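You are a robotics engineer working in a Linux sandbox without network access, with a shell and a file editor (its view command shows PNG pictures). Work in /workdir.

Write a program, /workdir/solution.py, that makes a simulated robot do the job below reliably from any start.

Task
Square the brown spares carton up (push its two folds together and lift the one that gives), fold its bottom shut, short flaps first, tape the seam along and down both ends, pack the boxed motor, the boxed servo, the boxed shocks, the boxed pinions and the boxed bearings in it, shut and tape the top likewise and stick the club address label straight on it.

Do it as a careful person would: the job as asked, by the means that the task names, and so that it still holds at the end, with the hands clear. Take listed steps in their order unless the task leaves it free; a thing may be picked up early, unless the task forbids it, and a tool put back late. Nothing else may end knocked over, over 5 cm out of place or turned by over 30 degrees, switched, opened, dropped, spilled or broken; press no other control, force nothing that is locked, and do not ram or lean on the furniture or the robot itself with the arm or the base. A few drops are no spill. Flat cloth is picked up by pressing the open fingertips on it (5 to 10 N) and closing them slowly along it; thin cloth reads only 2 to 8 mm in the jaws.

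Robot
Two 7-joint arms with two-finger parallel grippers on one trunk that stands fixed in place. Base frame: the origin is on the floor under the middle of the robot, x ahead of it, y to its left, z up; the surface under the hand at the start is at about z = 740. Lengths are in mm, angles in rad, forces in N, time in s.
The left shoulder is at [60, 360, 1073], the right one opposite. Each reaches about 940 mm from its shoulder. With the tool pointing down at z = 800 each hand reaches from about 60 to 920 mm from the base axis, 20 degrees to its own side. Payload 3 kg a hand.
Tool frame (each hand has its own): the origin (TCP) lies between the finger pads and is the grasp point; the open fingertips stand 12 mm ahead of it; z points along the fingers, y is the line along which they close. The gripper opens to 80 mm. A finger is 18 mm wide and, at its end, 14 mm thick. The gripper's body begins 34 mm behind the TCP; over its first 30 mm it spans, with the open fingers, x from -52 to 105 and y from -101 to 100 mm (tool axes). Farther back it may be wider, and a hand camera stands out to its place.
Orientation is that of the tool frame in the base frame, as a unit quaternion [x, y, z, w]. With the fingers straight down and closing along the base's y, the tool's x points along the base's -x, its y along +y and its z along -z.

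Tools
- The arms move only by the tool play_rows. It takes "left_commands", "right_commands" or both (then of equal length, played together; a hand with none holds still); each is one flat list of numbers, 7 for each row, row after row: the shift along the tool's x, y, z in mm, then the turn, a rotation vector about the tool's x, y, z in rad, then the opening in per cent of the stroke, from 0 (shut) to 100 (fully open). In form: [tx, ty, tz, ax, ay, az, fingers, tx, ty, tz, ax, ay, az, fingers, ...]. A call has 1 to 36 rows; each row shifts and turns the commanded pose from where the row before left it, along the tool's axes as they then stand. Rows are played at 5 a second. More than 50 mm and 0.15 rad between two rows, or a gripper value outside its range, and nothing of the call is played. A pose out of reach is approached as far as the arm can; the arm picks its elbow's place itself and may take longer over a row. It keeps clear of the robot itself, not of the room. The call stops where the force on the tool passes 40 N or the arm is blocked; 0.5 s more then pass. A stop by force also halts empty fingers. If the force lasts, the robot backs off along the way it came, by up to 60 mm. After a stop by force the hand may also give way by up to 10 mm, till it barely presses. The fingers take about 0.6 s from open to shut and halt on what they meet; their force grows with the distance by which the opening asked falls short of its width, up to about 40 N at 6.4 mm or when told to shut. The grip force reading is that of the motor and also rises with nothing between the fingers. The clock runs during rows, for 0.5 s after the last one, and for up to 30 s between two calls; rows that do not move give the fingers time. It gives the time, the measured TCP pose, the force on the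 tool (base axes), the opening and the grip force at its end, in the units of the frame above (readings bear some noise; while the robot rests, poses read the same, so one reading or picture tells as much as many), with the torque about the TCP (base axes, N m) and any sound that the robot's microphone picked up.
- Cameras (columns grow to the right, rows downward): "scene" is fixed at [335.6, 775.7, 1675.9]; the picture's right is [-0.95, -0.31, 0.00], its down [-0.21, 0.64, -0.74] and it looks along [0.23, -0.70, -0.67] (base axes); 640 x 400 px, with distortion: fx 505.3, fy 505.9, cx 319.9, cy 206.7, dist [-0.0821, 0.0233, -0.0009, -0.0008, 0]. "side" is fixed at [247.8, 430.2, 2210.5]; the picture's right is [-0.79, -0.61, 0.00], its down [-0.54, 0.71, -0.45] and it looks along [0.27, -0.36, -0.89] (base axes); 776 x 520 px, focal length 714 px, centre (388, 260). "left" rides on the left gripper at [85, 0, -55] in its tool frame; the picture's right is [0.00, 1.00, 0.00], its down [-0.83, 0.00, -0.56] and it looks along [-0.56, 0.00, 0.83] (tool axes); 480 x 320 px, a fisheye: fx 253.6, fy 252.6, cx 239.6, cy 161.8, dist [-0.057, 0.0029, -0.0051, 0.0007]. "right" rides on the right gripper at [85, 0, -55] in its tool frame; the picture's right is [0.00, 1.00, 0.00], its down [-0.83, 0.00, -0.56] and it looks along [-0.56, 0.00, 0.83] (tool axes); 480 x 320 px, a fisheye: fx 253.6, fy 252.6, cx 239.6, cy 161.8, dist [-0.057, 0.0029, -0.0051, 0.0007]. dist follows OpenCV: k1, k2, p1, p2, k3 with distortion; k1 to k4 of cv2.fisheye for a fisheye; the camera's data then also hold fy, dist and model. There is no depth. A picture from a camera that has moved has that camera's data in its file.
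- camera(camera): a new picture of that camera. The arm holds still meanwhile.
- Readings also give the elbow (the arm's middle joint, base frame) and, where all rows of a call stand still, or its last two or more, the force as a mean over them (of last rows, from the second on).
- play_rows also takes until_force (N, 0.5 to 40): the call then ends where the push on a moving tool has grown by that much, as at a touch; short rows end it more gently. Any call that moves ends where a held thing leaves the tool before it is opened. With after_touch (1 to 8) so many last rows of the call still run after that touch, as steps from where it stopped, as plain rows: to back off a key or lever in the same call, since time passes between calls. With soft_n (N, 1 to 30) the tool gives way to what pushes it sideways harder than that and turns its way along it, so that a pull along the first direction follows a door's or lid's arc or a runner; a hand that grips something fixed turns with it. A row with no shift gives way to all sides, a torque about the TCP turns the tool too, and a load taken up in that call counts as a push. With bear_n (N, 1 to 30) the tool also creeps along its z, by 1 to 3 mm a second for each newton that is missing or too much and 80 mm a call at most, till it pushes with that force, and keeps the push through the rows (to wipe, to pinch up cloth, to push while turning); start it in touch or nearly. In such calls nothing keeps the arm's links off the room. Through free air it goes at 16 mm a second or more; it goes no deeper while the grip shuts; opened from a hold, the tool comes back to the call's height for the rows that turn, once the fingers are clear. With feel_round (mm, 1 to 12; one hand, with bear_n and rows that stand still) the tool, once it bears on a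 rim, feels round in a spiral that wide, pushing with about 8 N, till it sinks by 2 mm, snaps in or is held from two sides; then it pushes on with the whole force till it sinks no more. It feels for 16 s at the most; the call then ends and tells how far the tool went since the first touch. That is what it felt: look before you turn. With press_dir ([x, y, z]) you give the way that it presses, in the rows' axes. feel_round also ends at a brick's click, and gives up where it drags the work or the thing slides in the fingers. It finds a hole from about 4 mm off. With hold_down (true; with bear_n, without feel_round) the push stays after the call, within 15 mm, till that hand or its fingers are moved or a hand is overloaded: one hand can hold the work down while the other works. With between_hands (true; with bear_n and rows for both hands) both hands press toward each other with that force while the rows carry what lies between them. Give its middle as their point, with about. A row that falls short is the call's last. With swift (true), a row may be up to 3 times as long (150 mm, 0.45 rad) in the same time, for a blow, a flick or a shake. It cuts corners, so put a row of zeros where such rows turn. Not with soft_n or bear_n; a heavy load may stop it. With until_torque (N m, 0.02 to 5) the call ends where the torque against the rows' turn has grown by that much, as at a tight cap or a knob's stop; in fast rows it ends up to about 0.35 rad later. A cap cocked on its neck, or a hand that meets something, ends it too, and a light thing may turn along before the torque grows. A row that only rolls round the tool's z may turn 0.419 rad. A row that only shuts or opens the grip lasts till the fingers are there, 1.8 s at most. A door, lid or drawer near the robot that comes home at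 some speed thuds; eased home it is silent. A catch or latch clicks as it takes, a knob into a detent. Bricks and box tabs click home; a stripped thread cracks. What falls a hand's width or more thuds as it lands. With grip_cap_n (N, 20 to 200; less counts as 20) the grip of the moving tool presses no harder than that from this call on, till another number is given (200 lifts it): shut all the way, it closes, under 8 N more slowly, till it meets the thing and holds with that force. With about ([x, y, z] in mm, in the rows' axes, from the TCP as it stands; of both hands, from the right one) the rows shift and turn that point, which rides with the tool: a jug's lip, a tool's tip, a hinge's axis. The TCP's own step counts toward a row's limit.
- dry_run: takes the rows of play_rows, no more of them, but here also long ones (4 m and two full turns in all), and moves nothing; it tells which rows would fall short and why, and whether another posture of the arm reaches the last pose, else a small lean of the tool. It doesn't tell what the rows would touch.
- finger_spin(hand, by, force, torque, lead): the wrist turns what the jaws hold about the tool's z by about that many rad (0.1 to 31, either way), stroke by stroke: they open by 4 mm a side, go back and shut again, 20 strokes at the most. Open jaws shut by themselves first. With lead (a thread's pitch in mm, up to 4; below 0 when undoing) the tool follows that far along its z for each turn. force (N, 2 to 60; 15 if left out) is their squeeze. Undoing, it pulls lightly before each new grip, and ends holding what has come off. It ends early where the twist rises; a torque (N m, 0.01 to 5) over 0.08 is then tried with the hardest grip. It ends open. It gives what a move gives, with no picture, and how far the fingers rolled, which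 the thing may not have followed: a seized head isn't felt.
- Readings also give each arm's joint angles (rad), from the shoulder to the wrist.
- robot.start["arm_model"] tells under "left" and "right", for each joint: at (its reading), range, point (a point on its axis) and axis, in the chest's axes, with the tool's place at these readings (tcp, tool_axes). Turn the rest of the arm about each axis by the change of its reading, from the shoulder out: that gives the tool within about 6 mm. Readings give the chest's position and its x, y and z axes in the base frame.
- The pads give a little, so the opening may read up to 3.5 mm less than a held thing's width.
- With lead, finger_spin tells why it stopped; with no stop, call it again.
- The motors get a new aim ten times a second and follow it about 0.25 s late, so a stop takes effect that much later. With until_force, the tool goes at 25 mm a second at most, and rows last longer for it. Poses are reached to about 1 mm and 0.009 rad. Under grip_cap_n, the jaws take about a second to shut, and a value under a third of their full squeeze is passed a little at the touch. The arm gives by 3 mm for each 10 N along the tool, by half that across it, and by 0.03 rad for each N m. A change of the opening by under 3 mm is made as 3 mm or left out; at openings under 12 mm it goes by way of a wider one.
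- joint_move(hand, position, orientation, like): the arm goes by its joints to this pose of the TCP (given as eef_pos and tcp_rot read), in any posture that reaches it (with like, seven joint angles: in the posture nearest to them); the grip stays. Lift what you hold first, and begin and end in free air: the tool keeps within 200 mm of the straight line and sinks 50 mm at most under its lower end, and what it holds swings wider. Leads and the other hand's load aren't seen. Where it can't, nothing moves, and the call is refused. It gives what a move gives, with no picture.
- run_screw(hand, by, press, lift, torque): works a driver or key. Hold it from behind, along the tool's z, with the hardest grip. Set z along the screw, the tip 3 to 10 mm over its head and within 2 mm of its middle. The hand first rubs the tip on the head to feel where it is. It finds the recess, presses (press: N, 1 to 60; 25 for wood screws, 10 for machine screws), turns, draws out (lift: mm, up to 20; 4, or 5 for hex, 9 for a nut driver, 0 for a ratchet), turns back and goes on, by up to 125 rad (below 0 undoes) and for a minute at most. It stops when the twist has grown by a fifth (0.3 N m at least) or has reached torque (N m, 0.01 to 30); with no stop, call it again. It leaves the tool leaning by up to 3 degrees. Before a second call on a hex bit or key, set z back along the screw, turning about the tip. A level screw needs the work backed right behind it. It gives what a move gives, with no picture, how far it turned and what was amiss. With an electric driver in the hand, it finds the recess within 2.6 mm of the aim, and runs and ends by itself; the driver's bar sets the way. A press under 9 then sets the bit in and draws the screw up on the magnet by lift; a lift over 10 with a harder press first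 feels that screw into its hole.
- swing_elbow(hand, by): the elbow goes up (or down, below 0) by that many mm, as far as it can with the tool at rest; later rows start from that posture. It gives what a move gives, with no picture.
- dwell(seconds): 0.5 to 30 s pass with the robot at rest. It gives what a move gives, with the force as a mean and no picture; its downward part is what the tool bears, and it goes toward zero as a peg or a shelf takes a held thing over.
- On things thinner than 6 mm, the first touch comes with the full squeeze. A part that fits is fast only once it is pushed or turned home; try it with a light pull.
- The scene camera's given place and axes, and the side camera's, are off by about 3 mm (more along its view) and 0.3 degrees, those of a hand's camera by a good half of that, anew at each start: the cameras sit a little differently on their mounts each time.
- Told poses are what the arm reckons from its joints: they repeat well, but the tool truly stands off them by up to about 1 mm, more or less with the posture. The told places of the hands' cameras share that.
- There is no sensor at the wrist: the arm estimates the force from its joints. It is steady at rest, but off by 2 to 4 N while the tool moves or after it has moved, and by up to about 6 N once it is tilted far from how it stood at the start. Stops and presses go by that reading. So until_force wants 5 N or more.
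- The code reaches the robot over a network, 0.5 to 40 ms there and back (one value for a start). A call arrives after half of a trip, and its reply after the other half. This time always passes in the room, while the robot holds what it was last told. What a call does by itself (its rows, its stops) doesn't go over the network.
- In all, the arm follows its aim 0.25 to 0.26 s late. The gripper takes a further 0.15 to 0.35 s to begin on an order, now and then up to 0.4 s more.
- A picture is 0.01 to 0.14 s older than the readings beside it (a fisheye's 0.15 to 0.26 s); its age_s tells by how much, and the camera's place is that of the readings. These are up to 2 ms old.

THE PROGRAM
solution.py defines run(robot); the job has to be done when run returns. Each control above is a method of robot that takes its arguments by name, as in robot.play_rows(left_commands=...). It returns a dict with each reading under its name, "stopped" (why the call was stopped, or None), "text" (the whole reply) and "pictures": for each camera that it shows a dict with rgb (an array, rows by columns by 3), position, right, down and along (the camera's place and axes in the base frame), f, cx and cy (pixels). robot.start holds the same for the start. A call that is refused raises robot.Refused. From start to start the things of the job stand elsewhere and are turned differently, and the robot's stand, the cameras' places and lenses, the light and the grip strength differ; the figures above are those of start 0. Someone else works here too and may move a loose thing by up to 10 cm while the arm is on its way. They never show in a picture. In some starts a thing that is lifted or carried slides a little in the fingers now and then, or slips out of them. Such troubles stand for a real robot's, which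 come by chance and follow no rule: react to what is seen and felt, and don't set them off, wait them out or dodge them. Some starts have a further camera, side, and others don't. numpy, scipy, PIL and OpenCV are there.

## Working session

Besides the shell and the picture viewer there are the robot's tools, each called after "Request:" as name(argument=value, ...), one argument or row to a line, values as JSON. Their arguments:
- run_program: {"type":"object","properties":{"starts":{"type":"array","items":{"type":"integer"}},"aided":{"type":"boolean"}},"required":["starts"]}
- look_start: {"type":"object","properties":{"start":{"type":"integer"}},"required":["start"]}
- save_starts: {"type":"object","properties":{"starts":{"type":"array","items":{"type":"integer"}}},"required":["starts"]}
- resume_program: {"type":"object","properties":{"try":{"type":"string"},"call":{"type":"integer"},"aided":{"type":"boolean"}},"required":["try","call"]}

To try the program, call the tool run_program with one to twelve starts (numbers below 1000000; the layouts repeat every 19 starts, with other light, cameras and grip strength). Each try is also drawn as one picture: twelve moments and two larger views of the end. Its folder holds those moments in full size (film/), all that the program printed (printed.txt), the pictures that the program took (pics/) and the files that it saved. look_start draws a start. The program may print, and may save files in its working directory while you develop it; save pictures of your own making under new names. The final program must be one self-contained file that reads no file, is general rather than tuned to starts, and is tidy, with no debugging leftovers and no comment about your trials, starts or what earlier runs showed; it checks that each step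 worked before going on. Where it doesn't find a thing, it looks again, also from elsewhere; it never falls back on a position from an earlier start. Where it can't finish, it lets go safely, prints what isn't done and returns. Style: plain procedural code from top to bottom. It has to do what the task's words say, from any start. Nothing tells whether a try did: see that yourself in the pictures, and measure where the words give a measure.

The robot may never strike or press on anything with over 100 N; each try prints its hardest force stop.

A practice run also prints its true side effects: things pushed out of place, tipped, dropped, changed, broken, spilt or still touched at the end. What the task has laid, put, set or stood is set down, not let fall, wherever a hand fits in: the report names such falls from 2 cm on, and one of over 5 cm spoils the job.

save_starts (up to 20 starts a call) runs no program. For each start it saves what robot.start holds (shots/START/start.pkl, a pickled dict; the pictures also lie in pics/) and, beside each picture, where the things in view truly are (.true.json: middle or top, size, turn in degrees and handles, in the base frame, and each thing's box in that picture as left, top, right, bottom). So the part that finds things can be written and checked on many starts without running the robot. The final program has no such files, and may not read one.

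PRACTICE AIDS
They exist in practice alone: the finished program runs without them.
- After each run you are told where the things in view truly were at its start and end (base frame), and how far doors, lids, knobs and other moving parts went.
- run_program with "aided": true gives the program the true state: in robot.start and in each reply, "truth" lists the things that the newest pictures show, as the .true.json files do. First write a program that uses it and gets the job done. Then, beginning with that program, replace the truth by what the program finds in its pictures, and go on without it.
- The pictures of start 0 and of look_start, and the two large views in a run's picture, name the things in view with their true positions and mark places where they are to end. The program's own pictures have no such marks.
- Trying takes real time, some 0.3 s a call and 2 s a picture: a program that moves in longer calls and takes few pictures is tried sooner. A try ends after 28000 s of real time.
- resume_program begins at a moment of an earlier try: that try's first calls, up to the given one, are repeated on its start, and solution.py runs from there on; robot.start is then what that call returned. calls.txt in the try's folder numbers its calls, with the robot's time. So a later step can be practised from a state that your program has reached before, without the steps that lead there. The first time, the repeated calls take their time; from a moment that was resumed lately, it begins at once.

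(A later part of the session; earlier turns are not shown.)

```bash
cd /workdir; cat see.py
```

```text
# Seeing

def project(view, points):
    """Pixels of these points in a hand camera's picture."""
    q = (points - np.array(view['position'])) @ np.transpose([view['right'], view['down'], view['along']])
    r = np.maximum(np.hypot(q[..., 0], q[..., 1]), 1e-9)
    angle = np.arctan2(r, q[..., 2])
    scale = angle * np.polyval([*view['dist'][::-1], 1], np.minimum(angle, 1.3) ** 2) / r
    return np.stack([view['cx'] + view['f'] * scale * q[..., 0], view['cy'] + view['fy'] * scale * q[..., 1]], -1).astype(np.float32)


def sample(view, layer, points):
    """A layer of the picture at an array of points with two axes; 0 where the camera does not see them."""
    pixels = project(view, points)
    return cv2.remap(view[layer], pixels[..., 0], pixels[..., 1], cv2.INTER_LINEAR)


def ramp(value, low, high):
    return np.clip((value - low) / (high - low), 0, 1).astype(np.float32)


def develop(picture):
    """Add layers that tell how surely each pixel is of a colour, with the light's cast judged from the wooden table."""
    view = dict(picture)
    rgb = cv2.GaussianBlur(picture['rgb'].astype(np.float32) + 2, (0, 0), 0.6)
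    rows, columns = np.indices(rgb.shape[:2])
    aside = abs(columns - view['cx'])
    seen = (np.hypot(aside, rows - view['cy']) < 240) & ~((rows > 222) & (aside > 78) & (aside < rows - 80)) & (rows < 305 - aside / 9)
    hue, sat, value = cv2.split(cv2.cvtColor(rgb, cv2.COLOR_RGB2HSV))
    wood = seen & (hue > 18) & (hue < 60) & (sat > 0.18) & (value > 50)
    if wood.mean() > 0.05:
        rgb *= np.float32([1.18, 1, 0.755] / np.median(rgb[wood] / rgb[wood][:, 1:2], axis=0))
    hue, sat, value = cv2.split(cv2.cvtColor(rgb, cv2.COLOR_RGB2HSV))
    tint = lambda low, high, least: ramp(abs(wrap(hue - (low + high) / 2)) - (high - low) / 2, 2, -2) * ramp(sat, least - 0.04, least + 0.04)
    layers = dict(red=tint(-15, 17, 0.15), orange=tint(17, 29.5, 0.33), yellow=tint(42, 62, 0.4), green=tint(85, 180, 0.12),
                  blue=tint(195, 245, 0.2), tape=tint(22, 56, 0.57), white=ramp(sat, 0.18, 0.1) * ramp(value, 60, 90), seen=np.ones_like(hue))
    layers['wood'] = tint(27, 50, 0.12) * ramp(sat, 0.6, 0.5) * ramp(value, 20, 35)
    layers['thing'] = 1 - layers['wood']
    _, patches, sizes, _ = cv2.connectedComponentsWithStats(np.uint8(seen & (layers['wood'] > 0.5)), connectivity=4)
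    layers['table'] = layers['wood'] * np.float32(sizes[patches, 4] > 2000)
    bright = value / cv2.dilate(cv2.blur(value * layers['white'] + 1, (9, 9)), np.ones((41, 41)))
    layers['paper'] = cv2.morphologyEx(layers['white'] * ramp(bright, 0.55, 0.75), cv2.MORPH_CLOSE, np.ones((7, 7)))
    layers['vivid'] = layers['thing'] * ramp(sat, 0.35, 0.45) * ramp(value, 40, 60)
    layers['dark'] = layers['thing'] * ramp(bright, 0.7, 0.5)
    for name, layer in layers.items():
        view[name] = layer * seen
    view['light'] = np.log(rgb + 10)
    return view


def photos(*hands):
    wait(0.5)
    return [develop(S['robot'].camera(camera=hand)['pictures'][hand]) for hand in hands]


def plane(centre, half, step, yaw=0):
    """A square grid of points on a level plane, its columns counting along that heading."""
    line = np.arange(-round(half / step), round(half / step) + 1) * step
    return centre + line[None, :, None] * heading(yaw) + line[:, None, None] * heading(yaw + 90)


def fit_solid(view, colours, parts, guess, span, yaws, others=0.6):
    """Fit the silhouette of convex parts to the pixels of these colours, coarsely and then finely. Returns centre, yaw and score."""
    centre, step = np.array(guess, float), 2.0
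    size = abs(np.vstack(parts)[:, :2]).max() * 1.3 + 15
    for _ in range(3):
        fits, middle = [], round(size / step)
        for yaw in yaws:
            R, grid = rot(Z, yaw), plane(centre, size + span, step, yaw)
            eye, inside = (view['position'] - centre) @ R, np.zeros((2 * middle + 1,) * 2, np.uint8)
            for part in parts:
                cells = (eye + (part - eye) * eye[2] / (eye[2] - part[:, 2:]))[:, :2] / step + middle
                cv2.fillConvexPoly(inside, cv2.convexHull(np.int32(np.round(16 * cells))), 1, shift=4)
            ring = (cv2.distanceTransform(1 - inside, cv2.DIST_L2, 3) < 9 / step) - inside
            layer = np.clip(sum(sample(view, colour, grid) for colour in colours), others * sample(view, 'thing', grid), 1)
            table = cv2.matchTemplate(layer, np.float32((inside - ring.astype(float)) / inside.sum()), cv2.TM_CCORR)
            _, score, _, place = cv2.minMaxLoc(table)
            fits.append((centre + R[:, :2] @ (np.array(place) - (len(table) - 1) / 2) * step, yaw, score))
        centre, yaw, score = max(fits, key=lambda fit: fit[2])
        yaws = yaw + np.linspace(-1, 1, 7) * (yaws[1] - yaws[0])
        span, step = 3 * step + 0.1 * span, max(step / 2, size / 150)
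    return centre, yaw, score


def block(xs, ys, zs):
    return np.array([[x, y, z] for x in xs for y in ys for z in zs], float)


BOXES = {'motor': ('red', 42, 62, 40), 'servo': ('blue', 44, 56, 26), 'shocks': ('green', 36, 66, 22),
         'pinions': ('yellow', 40, 44, 20), 'bearings': ('orange', 32, 40, 24)}
HANDLE = block((-152, -22), (-28, -6), (-15, 11))
HUB_UP, PLATE_UP, ON_EDGE = np.eye(3), rot(X, 180), rot(Y, -21) @ rot(X, -90)


def share(view, layer, centre, yaw, across, along):
    """How much of a level rectangle is of this colour."""
    return sample(view, layer, centre + plane(0 * Z, 0.5, 0.04) * [across, along, 0] @ rot(Z, yaw).T).mean()


def peaks(likely, grid, count):
    for _ in range(count):
        _, top, _, place = cv2.minMaxLoc(likely)
        if top > 1e-3:
            yield grid[place[1], place[0]]
        cv2.circle(likely, place, 18, 0, -1)


def find_box(views, name, *known):
    """The middle of a box's top, the heading of its short side and the score. At a new place, it must show its colour and table all round."""
    colour, across, along, height = BOXES[name]
    grid, fits = plane(known[0], 170, 3.0) if known else plane(np.array([600, 80, TABLE + height]), 600, 3.0), [(None, 0, 0)]
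    for view in views:
        local = lambda layer, cells: cv2.blur(sample(view, layer, grid), (cells, cells))
        for guess in [*known, *peaks(local(colour, 17) * local('white', 7) * local('wood', 41), grid, 3)]:
            top, yaw, score = fit_solid(view, (colour, 'white'), [block((-across / 2, across / 2), (-along / 2, along / 2), (0, -height))],
                                        guess, 24, np.arange(0, 180, 7.5))
            score *= min(1, share(view, 'white', top, yaw, across, along) / 0.1) * share(view, 'seen', top, yaw, across + 20, along + 20) ** 2
            if not known or norm(top - known[0]) > 8:
                sides = [(top + (size / 2 + 9) * heading(yaw + 90 * k), yaw + 90 * k) for k, size in enumerate((across, along) * 2)]
                alone = min(max(share(view, 'wood', spot - down * Z, way, 4, 24) for down in (0, height)) for spot, way in sides)
                score *= min(1, share(view, colour, top, yaw, across, along) / 0.1) * min(1, 0.65 + 0.45 * alone)
            fits.append((top, yaw, score))
    return max(fits, key=lambda fit: fit[2])


def disc(radius, *heights):
    """Points round the axis of the gun's roll."""
    return np.array([[38 + radius * cos(t), 8.5 + radius * sin(t), z] for t in range(0, 360, 15) for z in heights])


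def gun_likeness(view, centre, R):
    """How much of the gun's handle and roll shows in the right colours."""
    sight = unit((view['position'] - centre) @ R)
    on = lambda layer, points: sample(view, layer, (centre + points @ R.T)[None])[0]
    face = [on('red', disc(22, 22)), on('tape', disc(46, 22))] if sight[2] > 0 else on('white', disc(12, -29))
    areas = [*np.maximum(0, (disc(1, 0) - disc(0, 0)) @ sight), 13.5 * abs(sight[2])]
    roll = np.average([*on('tape', disc(54, 0)), np.mean(face)], weights=areas)
    return roll * on('red', block(range(-140, -40, 10), (-17,), (-2,))).mean()


def find_gun(views):
    """The tape gun by its red handle and the roll beyond: its middle, its heading, the score and how it lies."""
    grid, fits = plane(np.array([600, -280, 780]), 360, 3.0), [(None, 0, 0, HUB_UP)]
    for view in views:
        local = lambda layer, cells: cv2.blur(sample(view, layer, grid), (cells, cells))
        for guess in peaks(local('red', 7) * local('wood', 21), grid, 5):
            handle, along, score = fit_solid(view, ('red',), [block((-65, 65), (-11, 11), (0, -26))], guess, 70, np.arange(0, 180, 7.5), 0)
            for yaw, lie in product((along, along - 180) if score > 0.3 else (), (HUB_UP, PLATE_UP, ON_EDGE)):
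                centre = handle + rot(Z, yaw) @ [84, 18 * lie[2, 2], -11]
                sure = score * min(1, share(view, 'tape', centre + 38 * heading(yaw) + 25 * Z, yaw, 100, 100) / 0.1)
                if lie is ON_EDGE:
                    parts = [HANDLE @ lie.T, disc(54, -26, 22) @ lie.T]
                    centre, yaw, sure = fit_solid(view, ('red', 'tape'), parts, centre + 20 * Z, 40, yaw + np.arange(-24, 25, 6.0))
                elif lie is HUB_UP and sure > 0.25:
                    centre = fit_solid(view, ('red',), [HANDLE, disc(37, 22)], centre, 12, yaw + np.array([0, 1]))[0]
                fits.append((centre, wrap(yaw), sure * gun_likeness(view, centre, rot(Z, yaw) @ lie), lie))
    return max(fits, key=lambda fit: fit[2])


def find_label(views, near=(850, 130), span=220):
    """The label, with its dark feeder behind and beside it: its middle, the heading of its long side and the score."""
    grid, fits = plane(np.array([*near[:2], 815]), span + 70, 3.0), [(None, 0, 0)]
    for view in views:
        local = lambda layer, cells: cv2.blur(sample(view, layer, grid), (cells, cells))
        for guess in peaks(local('paper', 23) * local('dark', 47) * local('wood', 71), grid, 4):
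            top, yaw, score = fit_solid(view, ('paper',), [block((-57, 57), (-38, 38), (0,))], guess, 40, np.arange(-60, 61, 6.0), 0)
            feeder = [share(view, 'dark', top + rot(Z, yaw) @ [x, y, 0], yaw, *size)
                      for x, y, size in ((74, 0, (18, 100)), (20, 52, (100, 12)), (20, -52, (100, 12)))]
            fits.append((top, yaw, score * min(feeder)))
    return max(fits, key=lambda fit: fit[2])


# The carton's state is the height of its top or rim, the angles of its long and short upper flaps (90 is shut), and its skew.

FLAT, TUBE, ON_FLAPS, UPRIGHT = 750, 888, 912, 843
TUCKED, TAPED = 88, 90
FLAP = 70
CELL, WAYS = 1.5, 8


def states(top, longs=(0,), shorts=(0,), skews=(0,)):
    return [(top, long, short, skew) for long in longs for short in shorts for skew in skews]


def carton_panels(top, long, short, skew):
    """The carton as flat panels, each a corner and two sides."""
    ring = np.array([[x + y * sin(skew), y, 0] for x, y in ((-102, -72), (102, -72), (102, 72), (-102, 72))])
    sides = list(zip(ring, np.roll(ring, -1, 0) - ring))
    if top == FLAT:
        panels = [((x, y, -2), (run, 0, 5), 70 * Y) for x, run in ((-170, 137), (170, -197)) for y in (-121, 51)]
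        panels += [((-170, -51, -2), 340 * X, 102 * Y)]
    elif top == TUBE:
        panels = [(corner[[0, 2, 1]] - [0, 121, 72], side[[0, 2, 1]], 242 * Y) for corner, side in sides]
    else:
        panels = [((-104, -24, 3), 208 * X, 48 * Y)] * (long == TAPED)
        for (corner, side), angle, sunk in zip(sides, (long, short) * 2, (0, 4) * 2):
            flap = (FLAP + sunk / 2) * (Z * cos(angle) + np.cross(Z, unit(side)) * sin(angle))
            panels += [(corner - sunk * Z, side, (TABLE + sunk - top) * Z), (corner - sunk * Z, side, flap)]
    return np.array(panels, float) + [top * Z, 0 * Z, 0 * Z]


def seen_edges(panels, eye):
    """Points along the panels' edges that no panel hides from the eye, and the edges' directions there."""
    edges = [edge for corner, u, v in panels for edge in ((corner, u), (corner + v, u), (corner, v), (corner + u, v))]
    marks = [(start + side * share, unit(side)) for start, side in edges for share in np.arange(4.5, norm(side), 9) / norm(side)]
    points, ways = np.transpose(marks, (1, 0, 2))
    shows = np.ones(len(points), bool)
    for corner, u, v in panels:
        frame = np.linalg.inv([u, v, unit(np.cross(u, v))])
        p, e = (points - corner) @ frame, (eye - corner) @ frame
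        hit = p + (e - p) * p[:, 2:] / (p[:, 2:] - e[2] + 1e-9)
        shows &= ~((p[:, 2] * np.sign(e[2]) < -2.5) & (abs(hit[:, :2] - 0.5) < 0.505).all(1))
    return points[shows], ways[shows]


def edge_maps(view, origin):
    """For each direction, how much more surely than round about a straight edge runs through each cell of a level grid."""
    grid = plane(origin, 390, CELL)
    light = cv2.GaussianBlur(sample(view, 'light', grid), (0, 0), 0.6)
    seen = cv2.erode(np.float32(sample(view, 'seen', grid) > 0.99), np.ones((7, 7)))[..., None]
    dx, dy = [seen * cv2.Sobel(light, -1, order, 1 - order) / (8 * CELL) for order in (1, 0)]
    (v, u), maps = np.mgrid[-5:6, -5:6], []
    for angle in np.arange(WAYS) * 180 / WAYS:
        line = np.float32(np.clip(1 - abs(v * cos(angle) - u * sin(angle)), 0, 1) * (np.hypot(u, v) <= 5))
        strength = (cv2.filter2D(np.float32(dy * cos(angle) - dx * sin(angle)), -1, line / line.sum()) ** 2).sum(2)
        sure = cv2.GaussianBlur(strength / (strength + 0.025 ** 2), (0, 0), 1.0)
        maps.append(sure - cv2.blur(sure, (17, 17)) - 0.05 * seen[..., 0])
    return np.array(maps)


def edge_scores(view, maps, origin, panels, shifts):
    """How well the panels' edges lie on those of the picture, for a table of shifts along y and x. Edges that coincide count once."""
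    eye = np.array(view['position'])
    points, ways = seen_edges(panels, eye)
    scale = (eye[2] - origin[2]) / (eye[2] - points[:, 2:])
    places = (eye - origin + (points - eye) * scale)[:, :2]
    ways = ways + (points - eye) * ways[:, 2:] / (eye[2] - points[:, 2:])
    way = np.round(np.arctan2(ways[:, 1], ways[:, 0]) / np.pi * WAYS).astype(int) % WAYS
    crowd = (np.clip(1 - cdist(places, places) / 12, 0, 1) * (way == way[:, None])).sum(1)
    cells = np.round((places[..., None] + scale[..., None] * shifts) / CELL).astype(int) + maps.shape[1] // 2
    cells = np.clip(cells, 0, maps.shape[1] - 1)
    return np.tensordot(np.float32(1 / crowd), maps[way[:, None, None], cells[:, 1, :, None], cells[:, 0, None, :]], 1)


def fit_carton(views, candidates, near, span, yaws):
    """The middle of the carton's top, its yaw, the score and its state, refined from the likeliest of these states."""
    origin = np.array([*near[:2], np.mean([state[0] for state in candidates])])
    maps = [edge_maps(view, origin) for view in views]

    def best(options, yaws, centre, span, step):
        shifts, fits = np.arange(-span, span + step / 2, step), []
        for state in options:
            for yaw in yaws:
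                panels = carton_panels(*state) @ rot(Z, yaw).T + [centre * [1, 1, 0], 0 * Z, 0 * Z]
                table = np.mean([edge_scores(*pair, origin, panels, shifts) for pair in zip(views, maps)], axis=0)
                _, score, _, (i, j) = cv2.minMaxLoc(table)
                fits.append((np.array([centre[0] + shifts[i], centre[1] + shifts[j], state[0]]), yaw, score, state))
        return max(fits, key=lambda fit: fit[2])

    def refined(top, yaw, _, state):
        for k, step in ((3, 2), (1, 5), (2, 5)) * 2:
            top, yaw, score, state = best([state], yaw + np.arange(-3, 3.1, 0.5), top, 5, 0.5)
            if state[0] != FLAT and state[k] < TUCKED and (k == 3 or state[0] != TUBE):
                top, yaw, score, state = best([(*state[:k], state[k] + step * n, *state[k + 1:]) for n in range(-3, 4)], [yaw], top, 4, 1)
        return top, yaw, score, state

    rough = sorted([best([state], yaws, origin, span, 3) for state in candidates], key=lambda fit: -fit[2])
    return max([refined(*fit) for fit in rough[:3]], key=lambda fit: fit[2])
```

```bash
cd /workdir; cat steps.py
```

```text
# Working the carton

def pusher(hinge, out, lean, reach, up):
    """Fingertips `reach` outside a hinge and `up` above it, the hand leaning outward."""
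    R = tool(-Z * cos(lean) - out * sin(lean), out)
    return at(hinge + reach * out + up * Z, R, [0, 0, 12])


def on_flap(hinge, out, lean, angle, radius, face=1):
    """Fingertips on a flap that is folded inward by `angle`; face 1 is its outside, -1 its inside."""
    if face > 0 and angle + lean < 0:
        # The flap leans out farther than the fingers do, so its edge rests against their sides.
        past = FLAP - radius
        return pusher(hinge, out, lean, -FLAP * sin(angle) - past * sin(lean) + 11 * cos(lean),
                      FLAP * cos(angle) - past * cos(lean) - 11 * sin(lean))
    off = face * (2 + 9 * abs(cos(angle + lean)))
    return pusher(hinge, out, lean, -radius * sin(angle) + off * cos(angle), radius * cos(angle) + off * sin(angle))


def both(make, outs, rows, **options):
    return move(*[[make(out, *row) for row in rows] for out in outs], **options)


def around(top, left, right):
    """Both hands high on their own sides of the carton, at these headings from it."""
    travel(pusher(top, heading(left), 12, 230, 190), pusher(top, heading(right), 12, 230, 190))


def by_the_ends(top, swing):
    """Both hands high beside the carton's ends. With its elbow swung out, the right arm passes the left hand."""
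    around(top, 135, -45)
    posture('right', aim('right'), [0.2 - swing / 2, 0.55, swing - 0.1, 1.3, 0.2 - swing / 2, 1.5, -2.2])


def squeeze(left, right, across, speed):
    """Close both hands on the carton along a line, and make sure that they feel it between them."""
    before = (force('left') - force('right')) @ across
    move(left, right, speed=speed)
    if (force('left') - force('right')) @ across - before < 8:
        raise Missed('the carton is not between the hands')


def reach_down(hand, p, R):
    if go(hand, (p, R), speed=25, until_force=12):
        raise Missed('something is under the fingers')


def drag(hand, p, R, shift, press):
    """Set shut fingers on a thing, press and slide it along the table."""
    reach_down(hand, p + 28 * Z, R)
    if not go(hand, (p - 10 * Z, R), speed=8, until_force=6):
        raise Missed('the fingers have not met what they are to slide')
    go(hand, [shifted(hand, -press * Z), shifted(hand, shift - press * Z)], speed=40)
    go(hand, shifted(hand, 20 * Z), speed=50)


def slide_flat(centre, turn, goal):
    """Press on the flat carton with both hands, slide it to the goal and turn it there."""
    poses = lambda shift, share, up: [pusher(centre + (goal - centre) * shift, heading(SIDE[hand] * 90 + turn * (share - 0.5)), 12, 75, up)
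                                      for hand in HANDS]
    S['grip'].update(left=20, right=20)
    travel(*poses(0, 0, 200))
    move(*poses(0, 0, 20), speed=150)
    move(*poses(0, 0, -3), speed=30)
    move(*zip(*[poses(1, share, -3) for share in np.linspace(0, 1, 9)]), speed=70, spin=0.4)
    move(*poses(1, 1, 15), speed=40)


def square_up(centre, u):
    """Push the folds together and lift the one toward u, which gives; bend the tube past square, since it springs back."""
    base = (centre - 70 * u) * [1, 1, 0] + TABLE * Z
    corner = [-9, 0, 12]

    def stay(t):
        lean = np.interp(t, [40, 75], [2, 24])
        inward = np.interp(t, [0, 15, 35, 70, 82, 90, 100], [6, 6, 1, -3, -3, -18, -45])
        return at(base + (inward - 100) * u + (1.5 + 16 * sin(lean)) * Z, tool(-Z * cos(lean) + u * sin(lean), -u), corner)

    def give(t, up=0):
        inward = np.interp(t, [0, 15, 35, 80], [6, 6, 2, 0])
        sink = np.interp(t, [0, 30, 70, 81, 98, 112, 130], [-0.5, 0, 3, 11, 11, 5, 3])
        fold = base + 100 * u + 4.5 * Z + (140 - sink) * (cos(t) * u + sin(t) * Z)
        return at(fold - inward * u + up * Z, tool(-Z * cos(10) - u * sin(10), u), corner)

    beside = lambda up: [(p + side * 13 * u + up * Z, R) for side, (p, R) in ((-1, stay(2)), (1, give(2)))]
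    S['grip'].update(left=48, right=48)
    around(base + 100 * Z, 90, -90)
    move(*beside(90))
    move(*beside(0), speed=100)
    squeeze(stay(2), give(2), -u, 15)
    for angles, speed in ((range(2, 21, 2), 20), (range(20, 101, 2), 45)):
        move([stay(t) for t in angles], [give(t) for t in angles], speed=speed)
    move(left=[shifted('left', 60 * Z - 20 * u), shifted('left', 120 * Z - 120 * u)], speed=120)
    move(right=[give(t) for t in range(100, 133, 2)], speed=60)
    wait(20)
    move(right=[give(t) for t in range(132, 119, -2)], speed=60)
    move(right=[give(t, 0.3 * (120 - t)) for t in range(120, 89, -2)], speed=40)
    move(right=shifted('right', 40 * Z), speed=60)


def roll_over(middle, across, half, end, rolls, tilts, lifts):
    """Squeeze the carton between both hands, `across` leading to the left one. Lift it, roll it about that line and set it straight."""
    def poses(share, inward, up):
        line = unit(across + (Y - across) * share)
        x = rot(line, np.interp(share, [0, 1], rolls)) @ Z
        tilt = np.interp(share, np.linspace(0, 1, len(tilts)), tilts)
        centre = middle + (end - middle) * share + up * Z + 12 * sin(tilt) * x
        reach = half - inward + 12 * cos(tilt) + 9 * abs(sin(tilt))
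        return [(centre + SIDE[hand] * reach * line, tool(-SIDE[hand] * line * cos(tilt) - x * sin(tilt), x)) for hand in HANDS]

    S['grip'].update(left=50, right=50)
    travel(*poses(0, -55, 190))
    move(*poses(0, -31, 0), speed=130)
    squeeze(*poses(0, 5, 0), across, 30)
    move(*poses(0, 5, lifts[0]), speed=50)
    move(*zip(*[poses(share, 5, np.interp(share, [0, 0.3, 0.6, 1], lifts)) for share in np.linspace(0, 1, 19)]), speed=80, spin=0.5)
    move(*poses(1, 5, 0), speed=25)
    move(*poses(1, -20, 0), speed=50)
    move(*poses(1, -65, 90))


def turn_carton(top, a, end):
    """Pinch the far long flap and draw the standing carton round till its seam points ahead."""
    by = np.degrees(np.arctan2(a[1], -a[0]))

    def grip(share, up):
        along = rot(Z, by * share) @ a
        return top + (end - top) * share + 72 * np.cross(along, Z) + (54 + up) * Z, tool(-Z, along)

    S['grip'].update(left=40)
    travel(left=grip(0, 60))
    move(left=grip(0, 0), speed=100)
    jaws(left=0)
    if width('left') < 1:
        raise Missed('no flap is in the fingers')
    move(left=[grip(share, 1) for share in np.linspace(0, 1, 13)], speed=80, spin=0.5)
    jaws(left=40)
    move(left=grip(1, 60))


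def spread(rim, out, half, opening, most, seconds):
    """Bend two opposite flaps outward, the left hand's one toward `out`."""
    outs, inner = (out, -out), 28 if half < 80 else 16
    free = lambda o, reach, up: pusher(rim + half * o, o, inner if reach < 0 else 15, reach, up)
    flap = lambda o, angle: on_flap(rim + half * o, o, np.interp(angle, [-70, -15], [10, inner]), angle, 55, -1)
    S['grip'].update(left=opening, right=opening)
    travel(*[free(o, -25, 100) for o in outs])
    both(free, outs, [(-25, 50)], speed=80)
    both(flap, outs, [(t,) for t in range(-15, -most - 1, -10)], speed=60)
    wait(seconds)
    both(flap, outs, [(t,) for t in range(10 - most, -24, 10)], speed=80)
    both(free, outs, [(5, 110)], speed=120)


def spread_short(top, a):
    by_the_ends(top, 0.8)
    spread(top - 4 * Z, -a, 102, 60, 85, 8)
    lift_hands()
    by_the_ends(top, 0)


def fold_short(top, a):
    """Fold both short flaps well past level, since they spring back."""
    outs = (-a, a)
    free = lambda o, reach, up: pusher(top + 102 * o - 4 * Z, o, 3 if reach else 18, reach, up)
    flap = lambda o, angle: on_flap(top + 102 * o - 4 * Z, o, np.interp(angle, [-70, 0, 70, 100, 150], [3, 8, 22, 22, 17]), angle,
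                                    np.interp(angle, [0, 70, 130], [52, 42, 36]))
    S['grip'].update(left=60, right=60)
    by_the_ends(top, 0.8)
    travel(*[free(o, 86, 95) for o in outs])
    both(free, outs, [(86, 6)], speed=100)
    both(flap, outs, [(t,) for t in range(-70, 91, 10)], speed=60)
    both(flap, outs, [(t,) for t in range(90, 151, 10)], speed=40)
    wait(12)
    both(flap, outs, [(t,) for t in range(150, 49, -10)], speed=50)
    both(free, outs, [(0, 110)], speed=120)
    by_the_ends(top, 0)


def fold_long(top, b, loaded):
    """Flaps that are spread wide are scooped up from below; that would lift the empty carton, whose flaps get a level push."""
    outs, lean = (b, -b), 30 if loaded else 12
    free = lambda o, reach, up: pusher(top + 72 * o, o, lean, reach, up)
    flap = lambda o, angle: on_flap(top + 72 * o, o, np.interp(angle, [0, 60], [lean, 35]), angle, 43)
    S['grip'].update(left=80, right=80)
    travel(*[free(o, 100 if loaded else 78, 110) for o in outs])
    if loaded:
        both(free, outs, [(95, -25)], speed=100)
        both(flap, outs, [(t,) for t in range(-88, 0, 8)], speed=60)
    else:
        both(free, outs, [(78, 32)], speed=100)
        both(free, outs, [(30, 38)], speed=60)
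    both(flap, outs, [(t,) for t in range(0, 93, 4)], speed=50)
    wait(10)
    both(flap, outs, [(t,) for t in range(90, 19, -10)], speed=60)
    both(free, outs, [(20, 110)], speed=120)


# Taping. The gun's x runs from its handle to its nose, and its z is up as it lies on the table.

GUN_GRIP = np.array([-35.0, -18.0, 2.0]), tool([-sin(15), 0, -cos(15)], -X)
ROLLER = np.array([141.5, -51.0, 0.0])


def gun_pose(point, a, lean):
    """The hand's pose that has the roller's middle at a point and the handle leaning back against a."""
    gx, gy = a * sin(lean) - Z * cos(lean), a * cos(lean) + Z * sin(lean)
    G = np.column_stack([gx, gy, np.cross(gx, gy)])
    return point + G @ (GUN_GRIP[0] - S['slid'] * X - ROLLER), G @ GUN_GRIP[1]


def gun_raised(centre, yaw, share):
    """The hand's pose with the gun turned that share of the way to upright, its nose drawn back along the table."""
    nose, flat = np.array([141.5, -51.0, -27.0]), rot(Z, yaw)
    upright = gun_pose(Z, X, 0)[1] @ GUN_GRIP[1].T
    G = between((Z, flat), (Z, upright), share)[1]
    spot = np.array([*centre[:2], 767.0]) + flat @ (nose + 3 * X) + [-330 * share, 80 * share, 12 * np.hypot(*G[2, :2]) + min(30 * share, 1.5)]
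    return spot + G @ (GUN_GRIP[0] - S['slid'] * X - nose), G @ GUN_GRIP[1]


def gun_carried(centre):
    return gun_pose(np.array([centre[0] - 90, centre[1] + 70, 830]), X, 0)


def gun_has_slid():
    """Note and tell how far the gun has slid through the fingers, by how much of its handle the camera misses."""
    view, = photos('right')
    p, R = pose('right')
    handle = p + (block(range(-115, -60, 5), (-22, -14), (11,)) - GUN_GRIP[0]) @ GUN_GRIP[1] @ R.T
    missing = (sample(view, 'red', handle.reshape(-1, 2, 3)) < 0.5).all(1).sum()
    S['slid'] = 35 + 5 * missing if missing else 0
    return S['slid']


def take_gun(centre, yaw):
    """Grip the handle hard against the roll, and stand the gun on its nose so that its weight cannot twist it in the jaws."""
    S['slid'] = 0
    p, R = gun_raised(centre, yaw, 0)
    behind = p - 13 * heading(yaw)
    S['grip'].update(right=44)
    travel(right=(behind + 200 * Z, R))
    move(right=(behind + 45 * Z, R), speed=150)
    reach_down('right', behind, R)
    move(right=(p, R), speed=40)
    grasp('right', 17, 30, lambda: put_gun(centre, yaw))
    move(right=[gun_raised(centre, yaw, share) for share in np.linspace(0, 0.6, 13)], speed=100, spin=0.4)
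    move(right=gun_carried(centre), speed=150)


def put_gun(centre, yaw):
    """Take the gun back round the side of the carton and lay it down."""
    with suppress(Short):
        move(right=shifted('right', min(0, S['carton'][0][1] - 140 - aim('right')[0][1]) * Y), speed=150)
    for _ in range(2):
        gun_has_slid()
        travel(right=gun_carried(centre))
    move(right=gun_raised(centre, yaw, 0.6), speed=120)
    move(right=[gun_raised(centre, yaw, share) for share in np.linspace(0.6, 0, 13)], speed=100, spin=0.4)
    let_go('right', 44)
    move(right=shifted('right', -8 * heading(yaw)), speed=60)
    move(right=shifted('right', 200 * Z))


def hang_gun(centre, facing):
    """Lift the gun by its handle's end, so that it swings in the jaws and hangs. Tip its nose ahead and lay it down hub up."""
    (p, R), nose, upright = aim('right'), centre + [30, -18, -29], tool(-Z, facing * X)
    raised = lambda angle: (nose + rot(Y, angle) @ [-285, 0, 29], rot(Y, -np.interp(angle, [35, 80], [0, 52])) @ upright)
    out = (p - [60, -360, 0]) * [1, 1, 0]
    high = p * [1, 1, 0] + 1140 * Z - out * max(0, 1 - 735 / norm(out))
    move(right=[(high, R), (high + (nose - high) * Y, R)], speed=110)
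    travel(right=(nose + [-70, 0, 400], upright), speed=150)
    S['read'] = S['robot'].swing_elbow(hand='right', by=300)
    move(right=[(raised(80)[0] + 40 * Z, raised(80)[1]), raised(80)], speed=100, spin=0.5)
    move(right=[raised(angle) for angle in range(75, 34, -5)] + [(centre + [-135, -18, 0], upright)], speed=80, spin=0.5)
    let_go('right', 44)
    move(right=shifted('right', 200 * Z))


def rips(target):
    """Step the roller on, and tell whether a length of tape was heard to come off the roll."""
    S['heard'] = []
    move(right=target, speed=40)
    return 'rip' in S['heard']


def along_wall(wall, start, end, press):
    """Press the roller on an end wall until the tape takes, and roll on until two more lengths of it have come off."""
    press = next((press + 1.5 * k for k in range(9) if rips(wall(start + 3 * (-1) ** k, press + 1.5 * k))), None)
    if press is None:
        raise Missed('the tape does not take on an end wall')
    lengths = 0
    for depth in np.linspace(start, end, 12)[1:]:
        lengths += rips(wall(depth, press + 1.2 + abs(depth - start) / 25))
        if lengths == 2:
            break
    if not lengths:
        raise Missed('the tape does not follow the roller')
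    return depth, press


def hold_shut(top, a):
    """Press both long flaps down at the near end; the fingers close as they sink, so as not to jam on steep flaps."""
    across = lambda up: pusher(top - 78 * a, -a, 20, 0, up)
    S['grip'].update(left=80)
    travel(left=across(100))
    free = force('left')[2]
    for opening, up in ((80, 46), (64, 35), (52, 21), (52, -3)):
        S['grip'].update(left=opening)
        move(left=across(up), speed=50)
    if force('left')[2] - free < 5:
        raise Missed('the flaps are not under the hand')


def tape(top, a):
    """Roll the tape up the far wall, along the seam and down the near wall, while the left hand holds the flaps down."""
    b, face = np.cross(Z, a), top + 2 * Z
    roller = lambda along, up, lean: gun_pose(face + along * a + up * Z, a, lean)
    far = lambda depth, press: roller(116 - press, -depth, -42)
    near = lambda depth, press: roller(press - 116, -depth, 75)
    beside = lambda reach, up: pusher(top + 58 * b, b, 40, reach, up)
    p, R = roller(136, -30, -30)
    travel(right=(p - 140 * b, R))
    if gun_has_slid():
        raise Missed('the tape gun has slid in the fingers')
    move(right=[(p, R), far(47, -9)], speed=110)
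    _, press = along_wall(far, 46, 2, -1.5)
    move(right=far(6, press + 2.5), speed=20)
    S['heard'] = []
    move(right=[roller(104 + 14 * cos(t), 14 * sin(t), t * 0.52 - 42) for t in range(0, 91, 15)] + [roller(92, 16, 5)], speed=60)
    free, up = force('right')[2], 14.0
    for _ in range(8):
        move(right=roller(90, up, 5), speed=20)
        push = force('right')[2] - free
        up -= np.clip((9 - push) / 2.4, -3, 2.5)
        if push > 5:
            break
    move(right=roller(25, up, 5), speed=40)
    move(left=shifted('left', 25 * Z), speed=60)
    move(left=shifted('left', 50 * Z + 120 * b - 20 * a))
    S['grip'].update(left=60)
    travel(left=beside(30, 60))
    move(left=[beside(0, 25), beside(0, -1)], speed=40)
    move(right=roller(-98, up, 5), speed=40)
    if 'snap' in S['heard']:
        raise Missed('the tape has torn')
    radius = up + 3.5
    move(right=[roller(-104 - radius * sin(t), radius * cos(t), 5 + t * 0.77) for t in range(0, 91, 15)], speed=80)
    depth, press = along_wall(near, 7, 51, 17 - radius)
    move(right=near(depth, press - 7), speed=40)
    move(right=[roller(-105 - radius, -60, 50), roller(-102 - radius, -60, 45)], speed=60)
    move(right=[roller(-102 - radius, -60, 35), roller(-102 - radius, -44, 38)], speed=25)
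    move(right=[roller(-145, -40, 38), roller(-150, -20, 20)], speed=120)
    move(left=shifted('left', 25 * Z), speed=60)
    move(left=shifted('left', 60 * Z + 100 * b))


# Labelling. As on the carton's instruction sheet, the label lies lengthwise and to one side of the seam.

LABEL_ASIDE = 28


def by_label(middle, along, depth, up):
    """The fingertips so far in from the label's free end, the hand sloping down toward it."""
    return at(middle + (depth - 57) * along + up * Z, tool(along * cos(45) - Z * sin(45), np.cross(Z, along)), [0, 0, 12])


def peel_label(middle, along):
    """Pinch the end of the label that stands out over its feeder and peel it off."""
    tips = lambda depth, up: by_label(middle, along, depth, up)
    S['grip'].update(left=32)
    travel(left=tips(-40, 150))
    move(left=[tips(-25, -3), tips(21, -3)], speed=80)
    # The glue takes hold of the lower finger at the first touch, so the pinch goes on after a stop by force.
    with suppress(Missed):
        move(left=tips(23, 12), speed=10)
    with suppress(Missed):
        jaws(left=0)
    move(left=[tips(23, 21), tips(18, 43), tips(12, 80)], speed=30)
    move(left=tips(-20, 180), speed=80)


def stick_label(top, yaw):
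    """Set the label's far edge down, lower it flat, hold it with the other hand while letting go, and dab it down."""
    a, b = heading(yaw), heading(yaw + 90)
    spot = top + LABEL_ASIDE * b + 2.5 * Z
    R = tool(a * cos(45) - Z * sin(45), b)
    held = lambda angle, up: at(spot + 57 * a + 94 * (Z * sin(angle) - a * cos(angle)) + up * Z, R, [0, 0, 12])
    press = lambda along, up: pusher(spot + along * a, a, 28, 0, up + 4)
    S['grip'].update(right=40)
    travel(left=held(56, 60), speed=120)
    move(left=[held(angle, 0) for angle in np.linspace(56, 9, 13)], speed=30)
    travel(right=pusher(spot + 120 * a - 120 * b, heading(yaw - 45), 15, 0, 120))
    travel(right=press(44, 40))
    move(right=press(44, -3), speed=30)
    S['grip'].update(left=14)
    move(left=shifted('left', 5 * Z + 4 * a), speed=10)
    jaws(left=14)
    move(left=shifted('left', 5 * Z - 40 * a), speed=20)
    move(left=shifted('left', 60 * Z - 80 * a), speed=80)
    for along in (22, 0, -22, -44):
        move(right=[shifted('right', 12 * Z), press(along, 9)], speed=80)
        move(right=press(along, -4), speed=30)
    move(right=press(-44, 60), speed=60)
```

```bash
cd /workdir; cat dev.py mk.sh sl.sh; C=170 ./sl.sh 089_start152 9 | tail -70
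```

```text
import pickle, sys, os, json, time
RESUME = None
OVERRIDE = False
STOP = 99
PATCH = {}
LATE = 0
def log(*a):
    with open('log.txt', 'a') as f: f.write(' '.join(str(x) for x in a) + '\n')
T = {}
def brief(r):
    out = []
    for t in r.get('truth', []):
        T[t['name']] = t; n = t['name']
        if n.startswith('brown spares carton'):
            n = n[20:]
            if 'now' in t: out.append(''.join(w[0] for w in n.replace('back', 'K').split()) + '=%d' % round(t['now']))
            elif not n: out.append('C%s y%d t%d' % ([int(x) for x in t['centre']], t['yaw'], t['tilt']))
    return ' '.join(o for o in sorted(out) if not o.endswith('f=0') and not o.startswith(('Kw', 'lw'))).replace(', ', ',')
class Counting:
    def __init__(s, robot): s.r, s.n, s.start, s.Refused = robot, 0, robot.start, robot.Refused; brief(robot.start)
    def __getattr__(s, k):
        def f(**a):
            s.n += 1; r = getattr(s.r, k)(**a); b = brief(r)
            fr = sys._getframe(1)
            while fr.f_code.co_name in ('play', 'move', 'go', 'travel', 'both', 'jaws', 'grasp', 'let_go', 'reach_down', 'wait', '<listcomp>', '<genexpr>', 'photos'): fr = fr.f_back
            if k == 'camera':
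                pickle.dump(({a: b for a, b in r['pictures'][a['camera']].items()}, dict(T)), open('pic%04d_%s.pkl' % (s.n, a['camera']), 'wb'))
            else:
                odd = [l[:330] for l in r['text'].split('\n') if l and not l.startswith(('clock', 'left_', 'right_', 'chest', 'left joints', 'right joints', 'stops so far'))]
                if k == 'dwell': odd = [l for l in odd if l.startswith('heard')]
                if 'out of reach' in r['text']: log('   q', r['left_joint angles'], r['left_elbow'], r['right_joint angles'], r['right_elbow'])
                I = lambda v: ','.join('%d' % round(x) for x in v)
                log(' %d %s:%d L%s w%.1f R%s w%.1f %s %s' % (s.n, fr.f_code.co_name, fr.f_lineno - fr.f_code.co_firstlineno, I(r['left_wrist_force']), r['left_gripper_width'],
                    I(r['right_wrist_force']), r['right_gripper_width'], b, ('!! ' if any(not l.startswith('heard') for l in odd) else '') + '|'.join(odd)))
            return r
        return f
def true_carton():
    c = T.get('brown spares carton')
    if not c: return None
    p, yaw = np.array(c['centre'], float), c['yaw']
    w = T.get('brown spares carton right wall', {}).get('now', 90)
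    if p[2] < 760: return p * [1, 1, 0] + 70 * cos(w) * heading(yaw) + (FLAT if w < 30 else TUBE) * Z, yaw
    return p * [1, 1, 0] + 72 * (1 if cos(yaw) + 0.5 * -sin(yaw) > 0 else -1) * heading(yaw + 90) + 70 * cos(w) * heading(yaw) + (ON_FLAPS if p[2] > 830 else UPRIGHT) * Z, yaw
_fit_carton, _find_box, _find_gun, _find_label, _attempt = fit_carton, find_box, find_gun, find_label, attempt
def fit_carton(views, candidates, near, span, yaws):
    t0 = time.time(); top, yaw, score, state = _fit_carton(views, candidates, near, span, yaws); t = true_carton()
    pickle.dump((candidates, near, span, yaws, t), open('fit%04d.pkl' % S['robot'].n, 'wb'))
    log('* carton', np.round(top), round(yaw, 1), round(score, 2), state, 'err', t and (np.round(top - t[0]), round(wrap(yaw - t[1], 180), 1)), '%.1fs' % (time.time() - t0))
    if candidates[0][1] == 90: log('* tape share', [round(float(share(v, 'tape', top + 3 * Z, yaw, 190, 30)), 2) for v in views])
    if OVERRIDE and t and span < 200 and (np.linalg.norm(top - t[0]) > 12 or score <= 0.15 or abs(wrap(yaw - t[1], 180)) > 4):
        side = 'bottom' if t[0][2] == ON_FLAPS else 'top'
        now = lambda *ws: np.mean([T.get('brown spares carton %s %s flap' % (w, side), {'now': 0})['now'] for w in ws])
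        state = min(candidates, key=lambda c: abs(c[0] - t[0][2]) * 9 + abs(c[1] - now('front', 'back')) + abs(c[2] - now('left', 'right')))
        log('* OVERRIDE', state)
        return t[0], np.mean(yaws) + wrap(t[1] - np.mean(yaws), 180), 0.5, state
    return top, yaw, score, state
def logged(f, name):
    def g(views, *a):
        r = f(views, *a); n = name or 'boxed ' + a[0]; t = T.get(n)
        log('*', n, None if r[0] is None else np.round(r[0][:2]), round(r[1]), round(r[2], 2), [round(x[2, 2]) for x in r[3:]], 'err', t and r[0] is not None and (np.round(r[0] - t['centre'])[:2], round(wrap(r[1] - t['yaw'], 90))))
        return r
    return g
find_box, find_gun, find_label = logged(_find_box, None), logged(_find_gun, 'red tape gun'), logged(_find_label, 'club address label')
def attempt(act, *arguments):
    def f(*a):
        try: act(*a)
        except Missed as e: log('* MISSED', act.__name__, str(e)[:100]); raise
    return _attempt(f, *arguments)
_gun_has_slid = gun_has_slid
def gun_has_slid():
    r = _gun_has_slid()
    if r: log('* SLID', r)
    return r
_hover = hover
def hover(looked, hand, p, R, opening):
    n = sys._getframe(1).f_locals.get('name') or sys._getframe(2).f_locals.get('name', 'gun')
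    log('* hover', sys._getframe(1).f_code.co_name, hand, np.round(p), 'tilt', round(np.degrees(np.arccos(-R[2, 2]))), 'cam', round(np.degrees(np.arctan2(R[1, 0], R[0, 0]))), 'clash', clashes(p, R, opening, n))
    _hover(looked, hand, p, R, opening)
_gun_at_hand = gun_at_hand
LOOKS = [99]
def gun_at_hand():
    LOOKS[0] -= 1
    if LOOKS[0] < 0: raise Failed('enough')
    return _gun_at_hand()
DROPS = []
_play = play
def play(dense, **options):
    fr = sys._getframe(1)
    while fr.f_code.co_name in ('play', 'move', 'go', 'travel', 'both', 'jaws', 'grasp', 'let_go', 'reach_down', 'wait', '<listcomp>', '<genexpr>', 'photos'): fr = fr.f_back
    if DROPS and DROPS[0][0] == '%s:%d' % (fr.f_code.co_name, fr.f_lineno - fr.f_code.co_firstlineno):
        where, part = DROPS.pop(0); dense = {h: p[:max(1, round(part * len(p)))] for h, p in dense.items()}
        _play(dense); log('* DROP', where, part, np.round(aim('right')[0])); S['grip']['right'] = 50; _play({'right': [aim('right')] * 2}); wait(1)
        raise Missed('emulated drop')
    return _play(dense, **options)
def staged(k, name, step):
    def f():
        if RESUME and k < RESUME[1] or k >= STOP: return
        if RESUME and k == RESUME[1]:
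            D = pickle.load(open('/workdir/runs/%s/state%d.pkl' % RESUME, 'rb')); S['robot'].n = D.pop('n')
            for key in ('views', 'close'):
                if key in D: D[key] = [develop(v) for v in D[key]]
            T.update(D.pop('T')); S.update(D); S.update(PATCH)
            if 'home' not in S and 'gun' in S: S['home'] = S['gun'][0]
            if LATE: S['robot'].n = LATE; begin(S['robot']); S['grip'].update({h: 0 for h in HANDS if width(h) < 30})
        D = {a: b for a, b in S.items() if a not in ('robot', 'read', 'held')}; D['n'] = S['robot'].n; D['T'] = T
        for key in ('views', 'close'):
            if key in D: D[key] = [{a: b for a, b in v.items() if a == 'rgb' or np.ndim(b) < 2} for v in D[key]]
        pickle.dump(D, open('state%d.pkl' % k, 'wb')); log('== %d %s call %d  %s' % (k, name, S['robot'].n, time.strftime('%H:%M:%S')))
        try: step()
        except Exception as e: log('* FAILED', repr(e)[:150]); raise
    return f
STEPS = [(name, staged(k, name, step)) for k, (name, step) in enumerate(STEPS)]
_run = run
def run(robot): _run(Counting(robot))
#!/bin/bash
# ./mk.sh [run_folder stage] ; env EXTRA = python line appended
cd /workdir; cat base.py see.py steps.py plan.py dev.py > solution.py
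if [ -n "$1" ]; then echo "RESUME = ('$1', $2)" >> solution.py; grep "^== $2 " runs/$1/log.txt; fi
echo "$EXTRA" >> solution.py
python3 -m py_compile solution.py
#!/bin/bash
# short condensed log
W=${W:-230} ./lg.sh $1 $2 | sed -E 's/ C[-0-9,]+ y-?[0-9]+ t[0-9]+//; s/left hand out of reach, approached as far as the arm can/LOOR/; s/right hand out of reach, approached as far as the arm can/ROOR/; s/ [A-Za-z]+=-?[0-9]+//g; s/the force on the tool changed by as much.*/touch/; s/the force on the tool passed its limit at/FORCE/; s/the readings are from.*//' | grep -v 'by_the_ends:5\|put:6.*touch' | cut -c1-${C:-130}
== 9 pack the boxes call 333 08:54:30
* motor 473 412 45 0.91 err 1, 1, 0
* hover pick left 473 412 778 tilt 0 cam 45 clash 0
* MISSED pack_box the fingers hold nothing
* carton 562 -68 843 0.0 49.21 843, -72, -42, 0 err 1, 1, 0, 0.0
* motor 512 491 42 0.9 err -1, -2, -2
* MISSED pack_box the box has moved
* carton 562 -68 843 0.0 48.05 843, -72, -42, 0 err 1, 1, 0, 0.0
* motor 512 491 44 0.87 err -1, -2, 0
* hover pick left 512 491 778 tilt 0 cam -136 clash 3
 368 pick:5 L-1,1,1 w80.0 R0,-1,0 w80.0 !! stopped in row 9 left hand: touch
* MISSED pack_box something is under the fingers
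* carton 562 -68 843 0.0 46.47 843, -72, -42, 0 err 1, 1, 0, 0.0
* motor 514 495 44 0.91 err 1, 2, 0
* hover pick left 514 495 778 tilt 0 cam -136 clash 1
 384 pick:5 L-2,2,3 w80.0 R1,0,-1 w80.0 !! stopped in row 10 left hand: touch
* MISSED pack_box something is under the fingers
* carton 562 -68 843 0.0 48.86 843, -72, -42, 0 err 1, 1, 0, 0.0
* motor 514 494 45 0.91 err 1, 1, 1
* hover pick left 514 494 778 tilt 0 cam 45 clash 4
 399 pick:5 L-2,1,4 w80.0 R0,0,0 w80.0 !! stopped in row 9 left hand: touch
* MISSED pack_box something is under the fingers
* carton 561 -68 843 0.0 47.46 843, -72, -42, 0 err 0, 1, 0, 0.0
* motor 514 495 44 0.89 err 1, 2, 0
* hover pick left 514 495 778 tilt 28 cam 44 clash 3
 414 pick:5 L0,1,2 w80.0 R-1,0,1 w80.0 !! stopped in row 12 left hand: touch
* MISSED pack_box something is under the fingers
* carton 562 -69 843 0.0 47.07 843, -72, -42, 0 err 1, 0, 0, 0.0
* motor 514 494 45 0.91 err 1, 1, 1
* motor 511 493 44 0.92 err -2, 0, 0
* hover pick left 511 493 770 tilt 14 cam 134 clash 2
* carton 562 -68 843 0.0 46.74 843, -72, -42, 0 err 1, 1, 0, 0.0
* motor 482 486 46 0.91 err 1, 1, 1
* hover pick left 482 486 778 tilt 14 cam 46 clash 0
 458 pick:9 L1,0,1 w11.8 R0,-1,0 w80.0 !! stopped in row 5 left hand: the held thing left the tool; the commanded pose is now the measured one
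* MISSED pack_box stopped in row 5 left hand: the held thing left the tool; the commanded pose is now the measured o
* carton 562 -68 843 0.0 49.16 843, -72, -42, 0 err 1, 1, 0, 0.0
* FAILED Failed'the motor is not packed'
```

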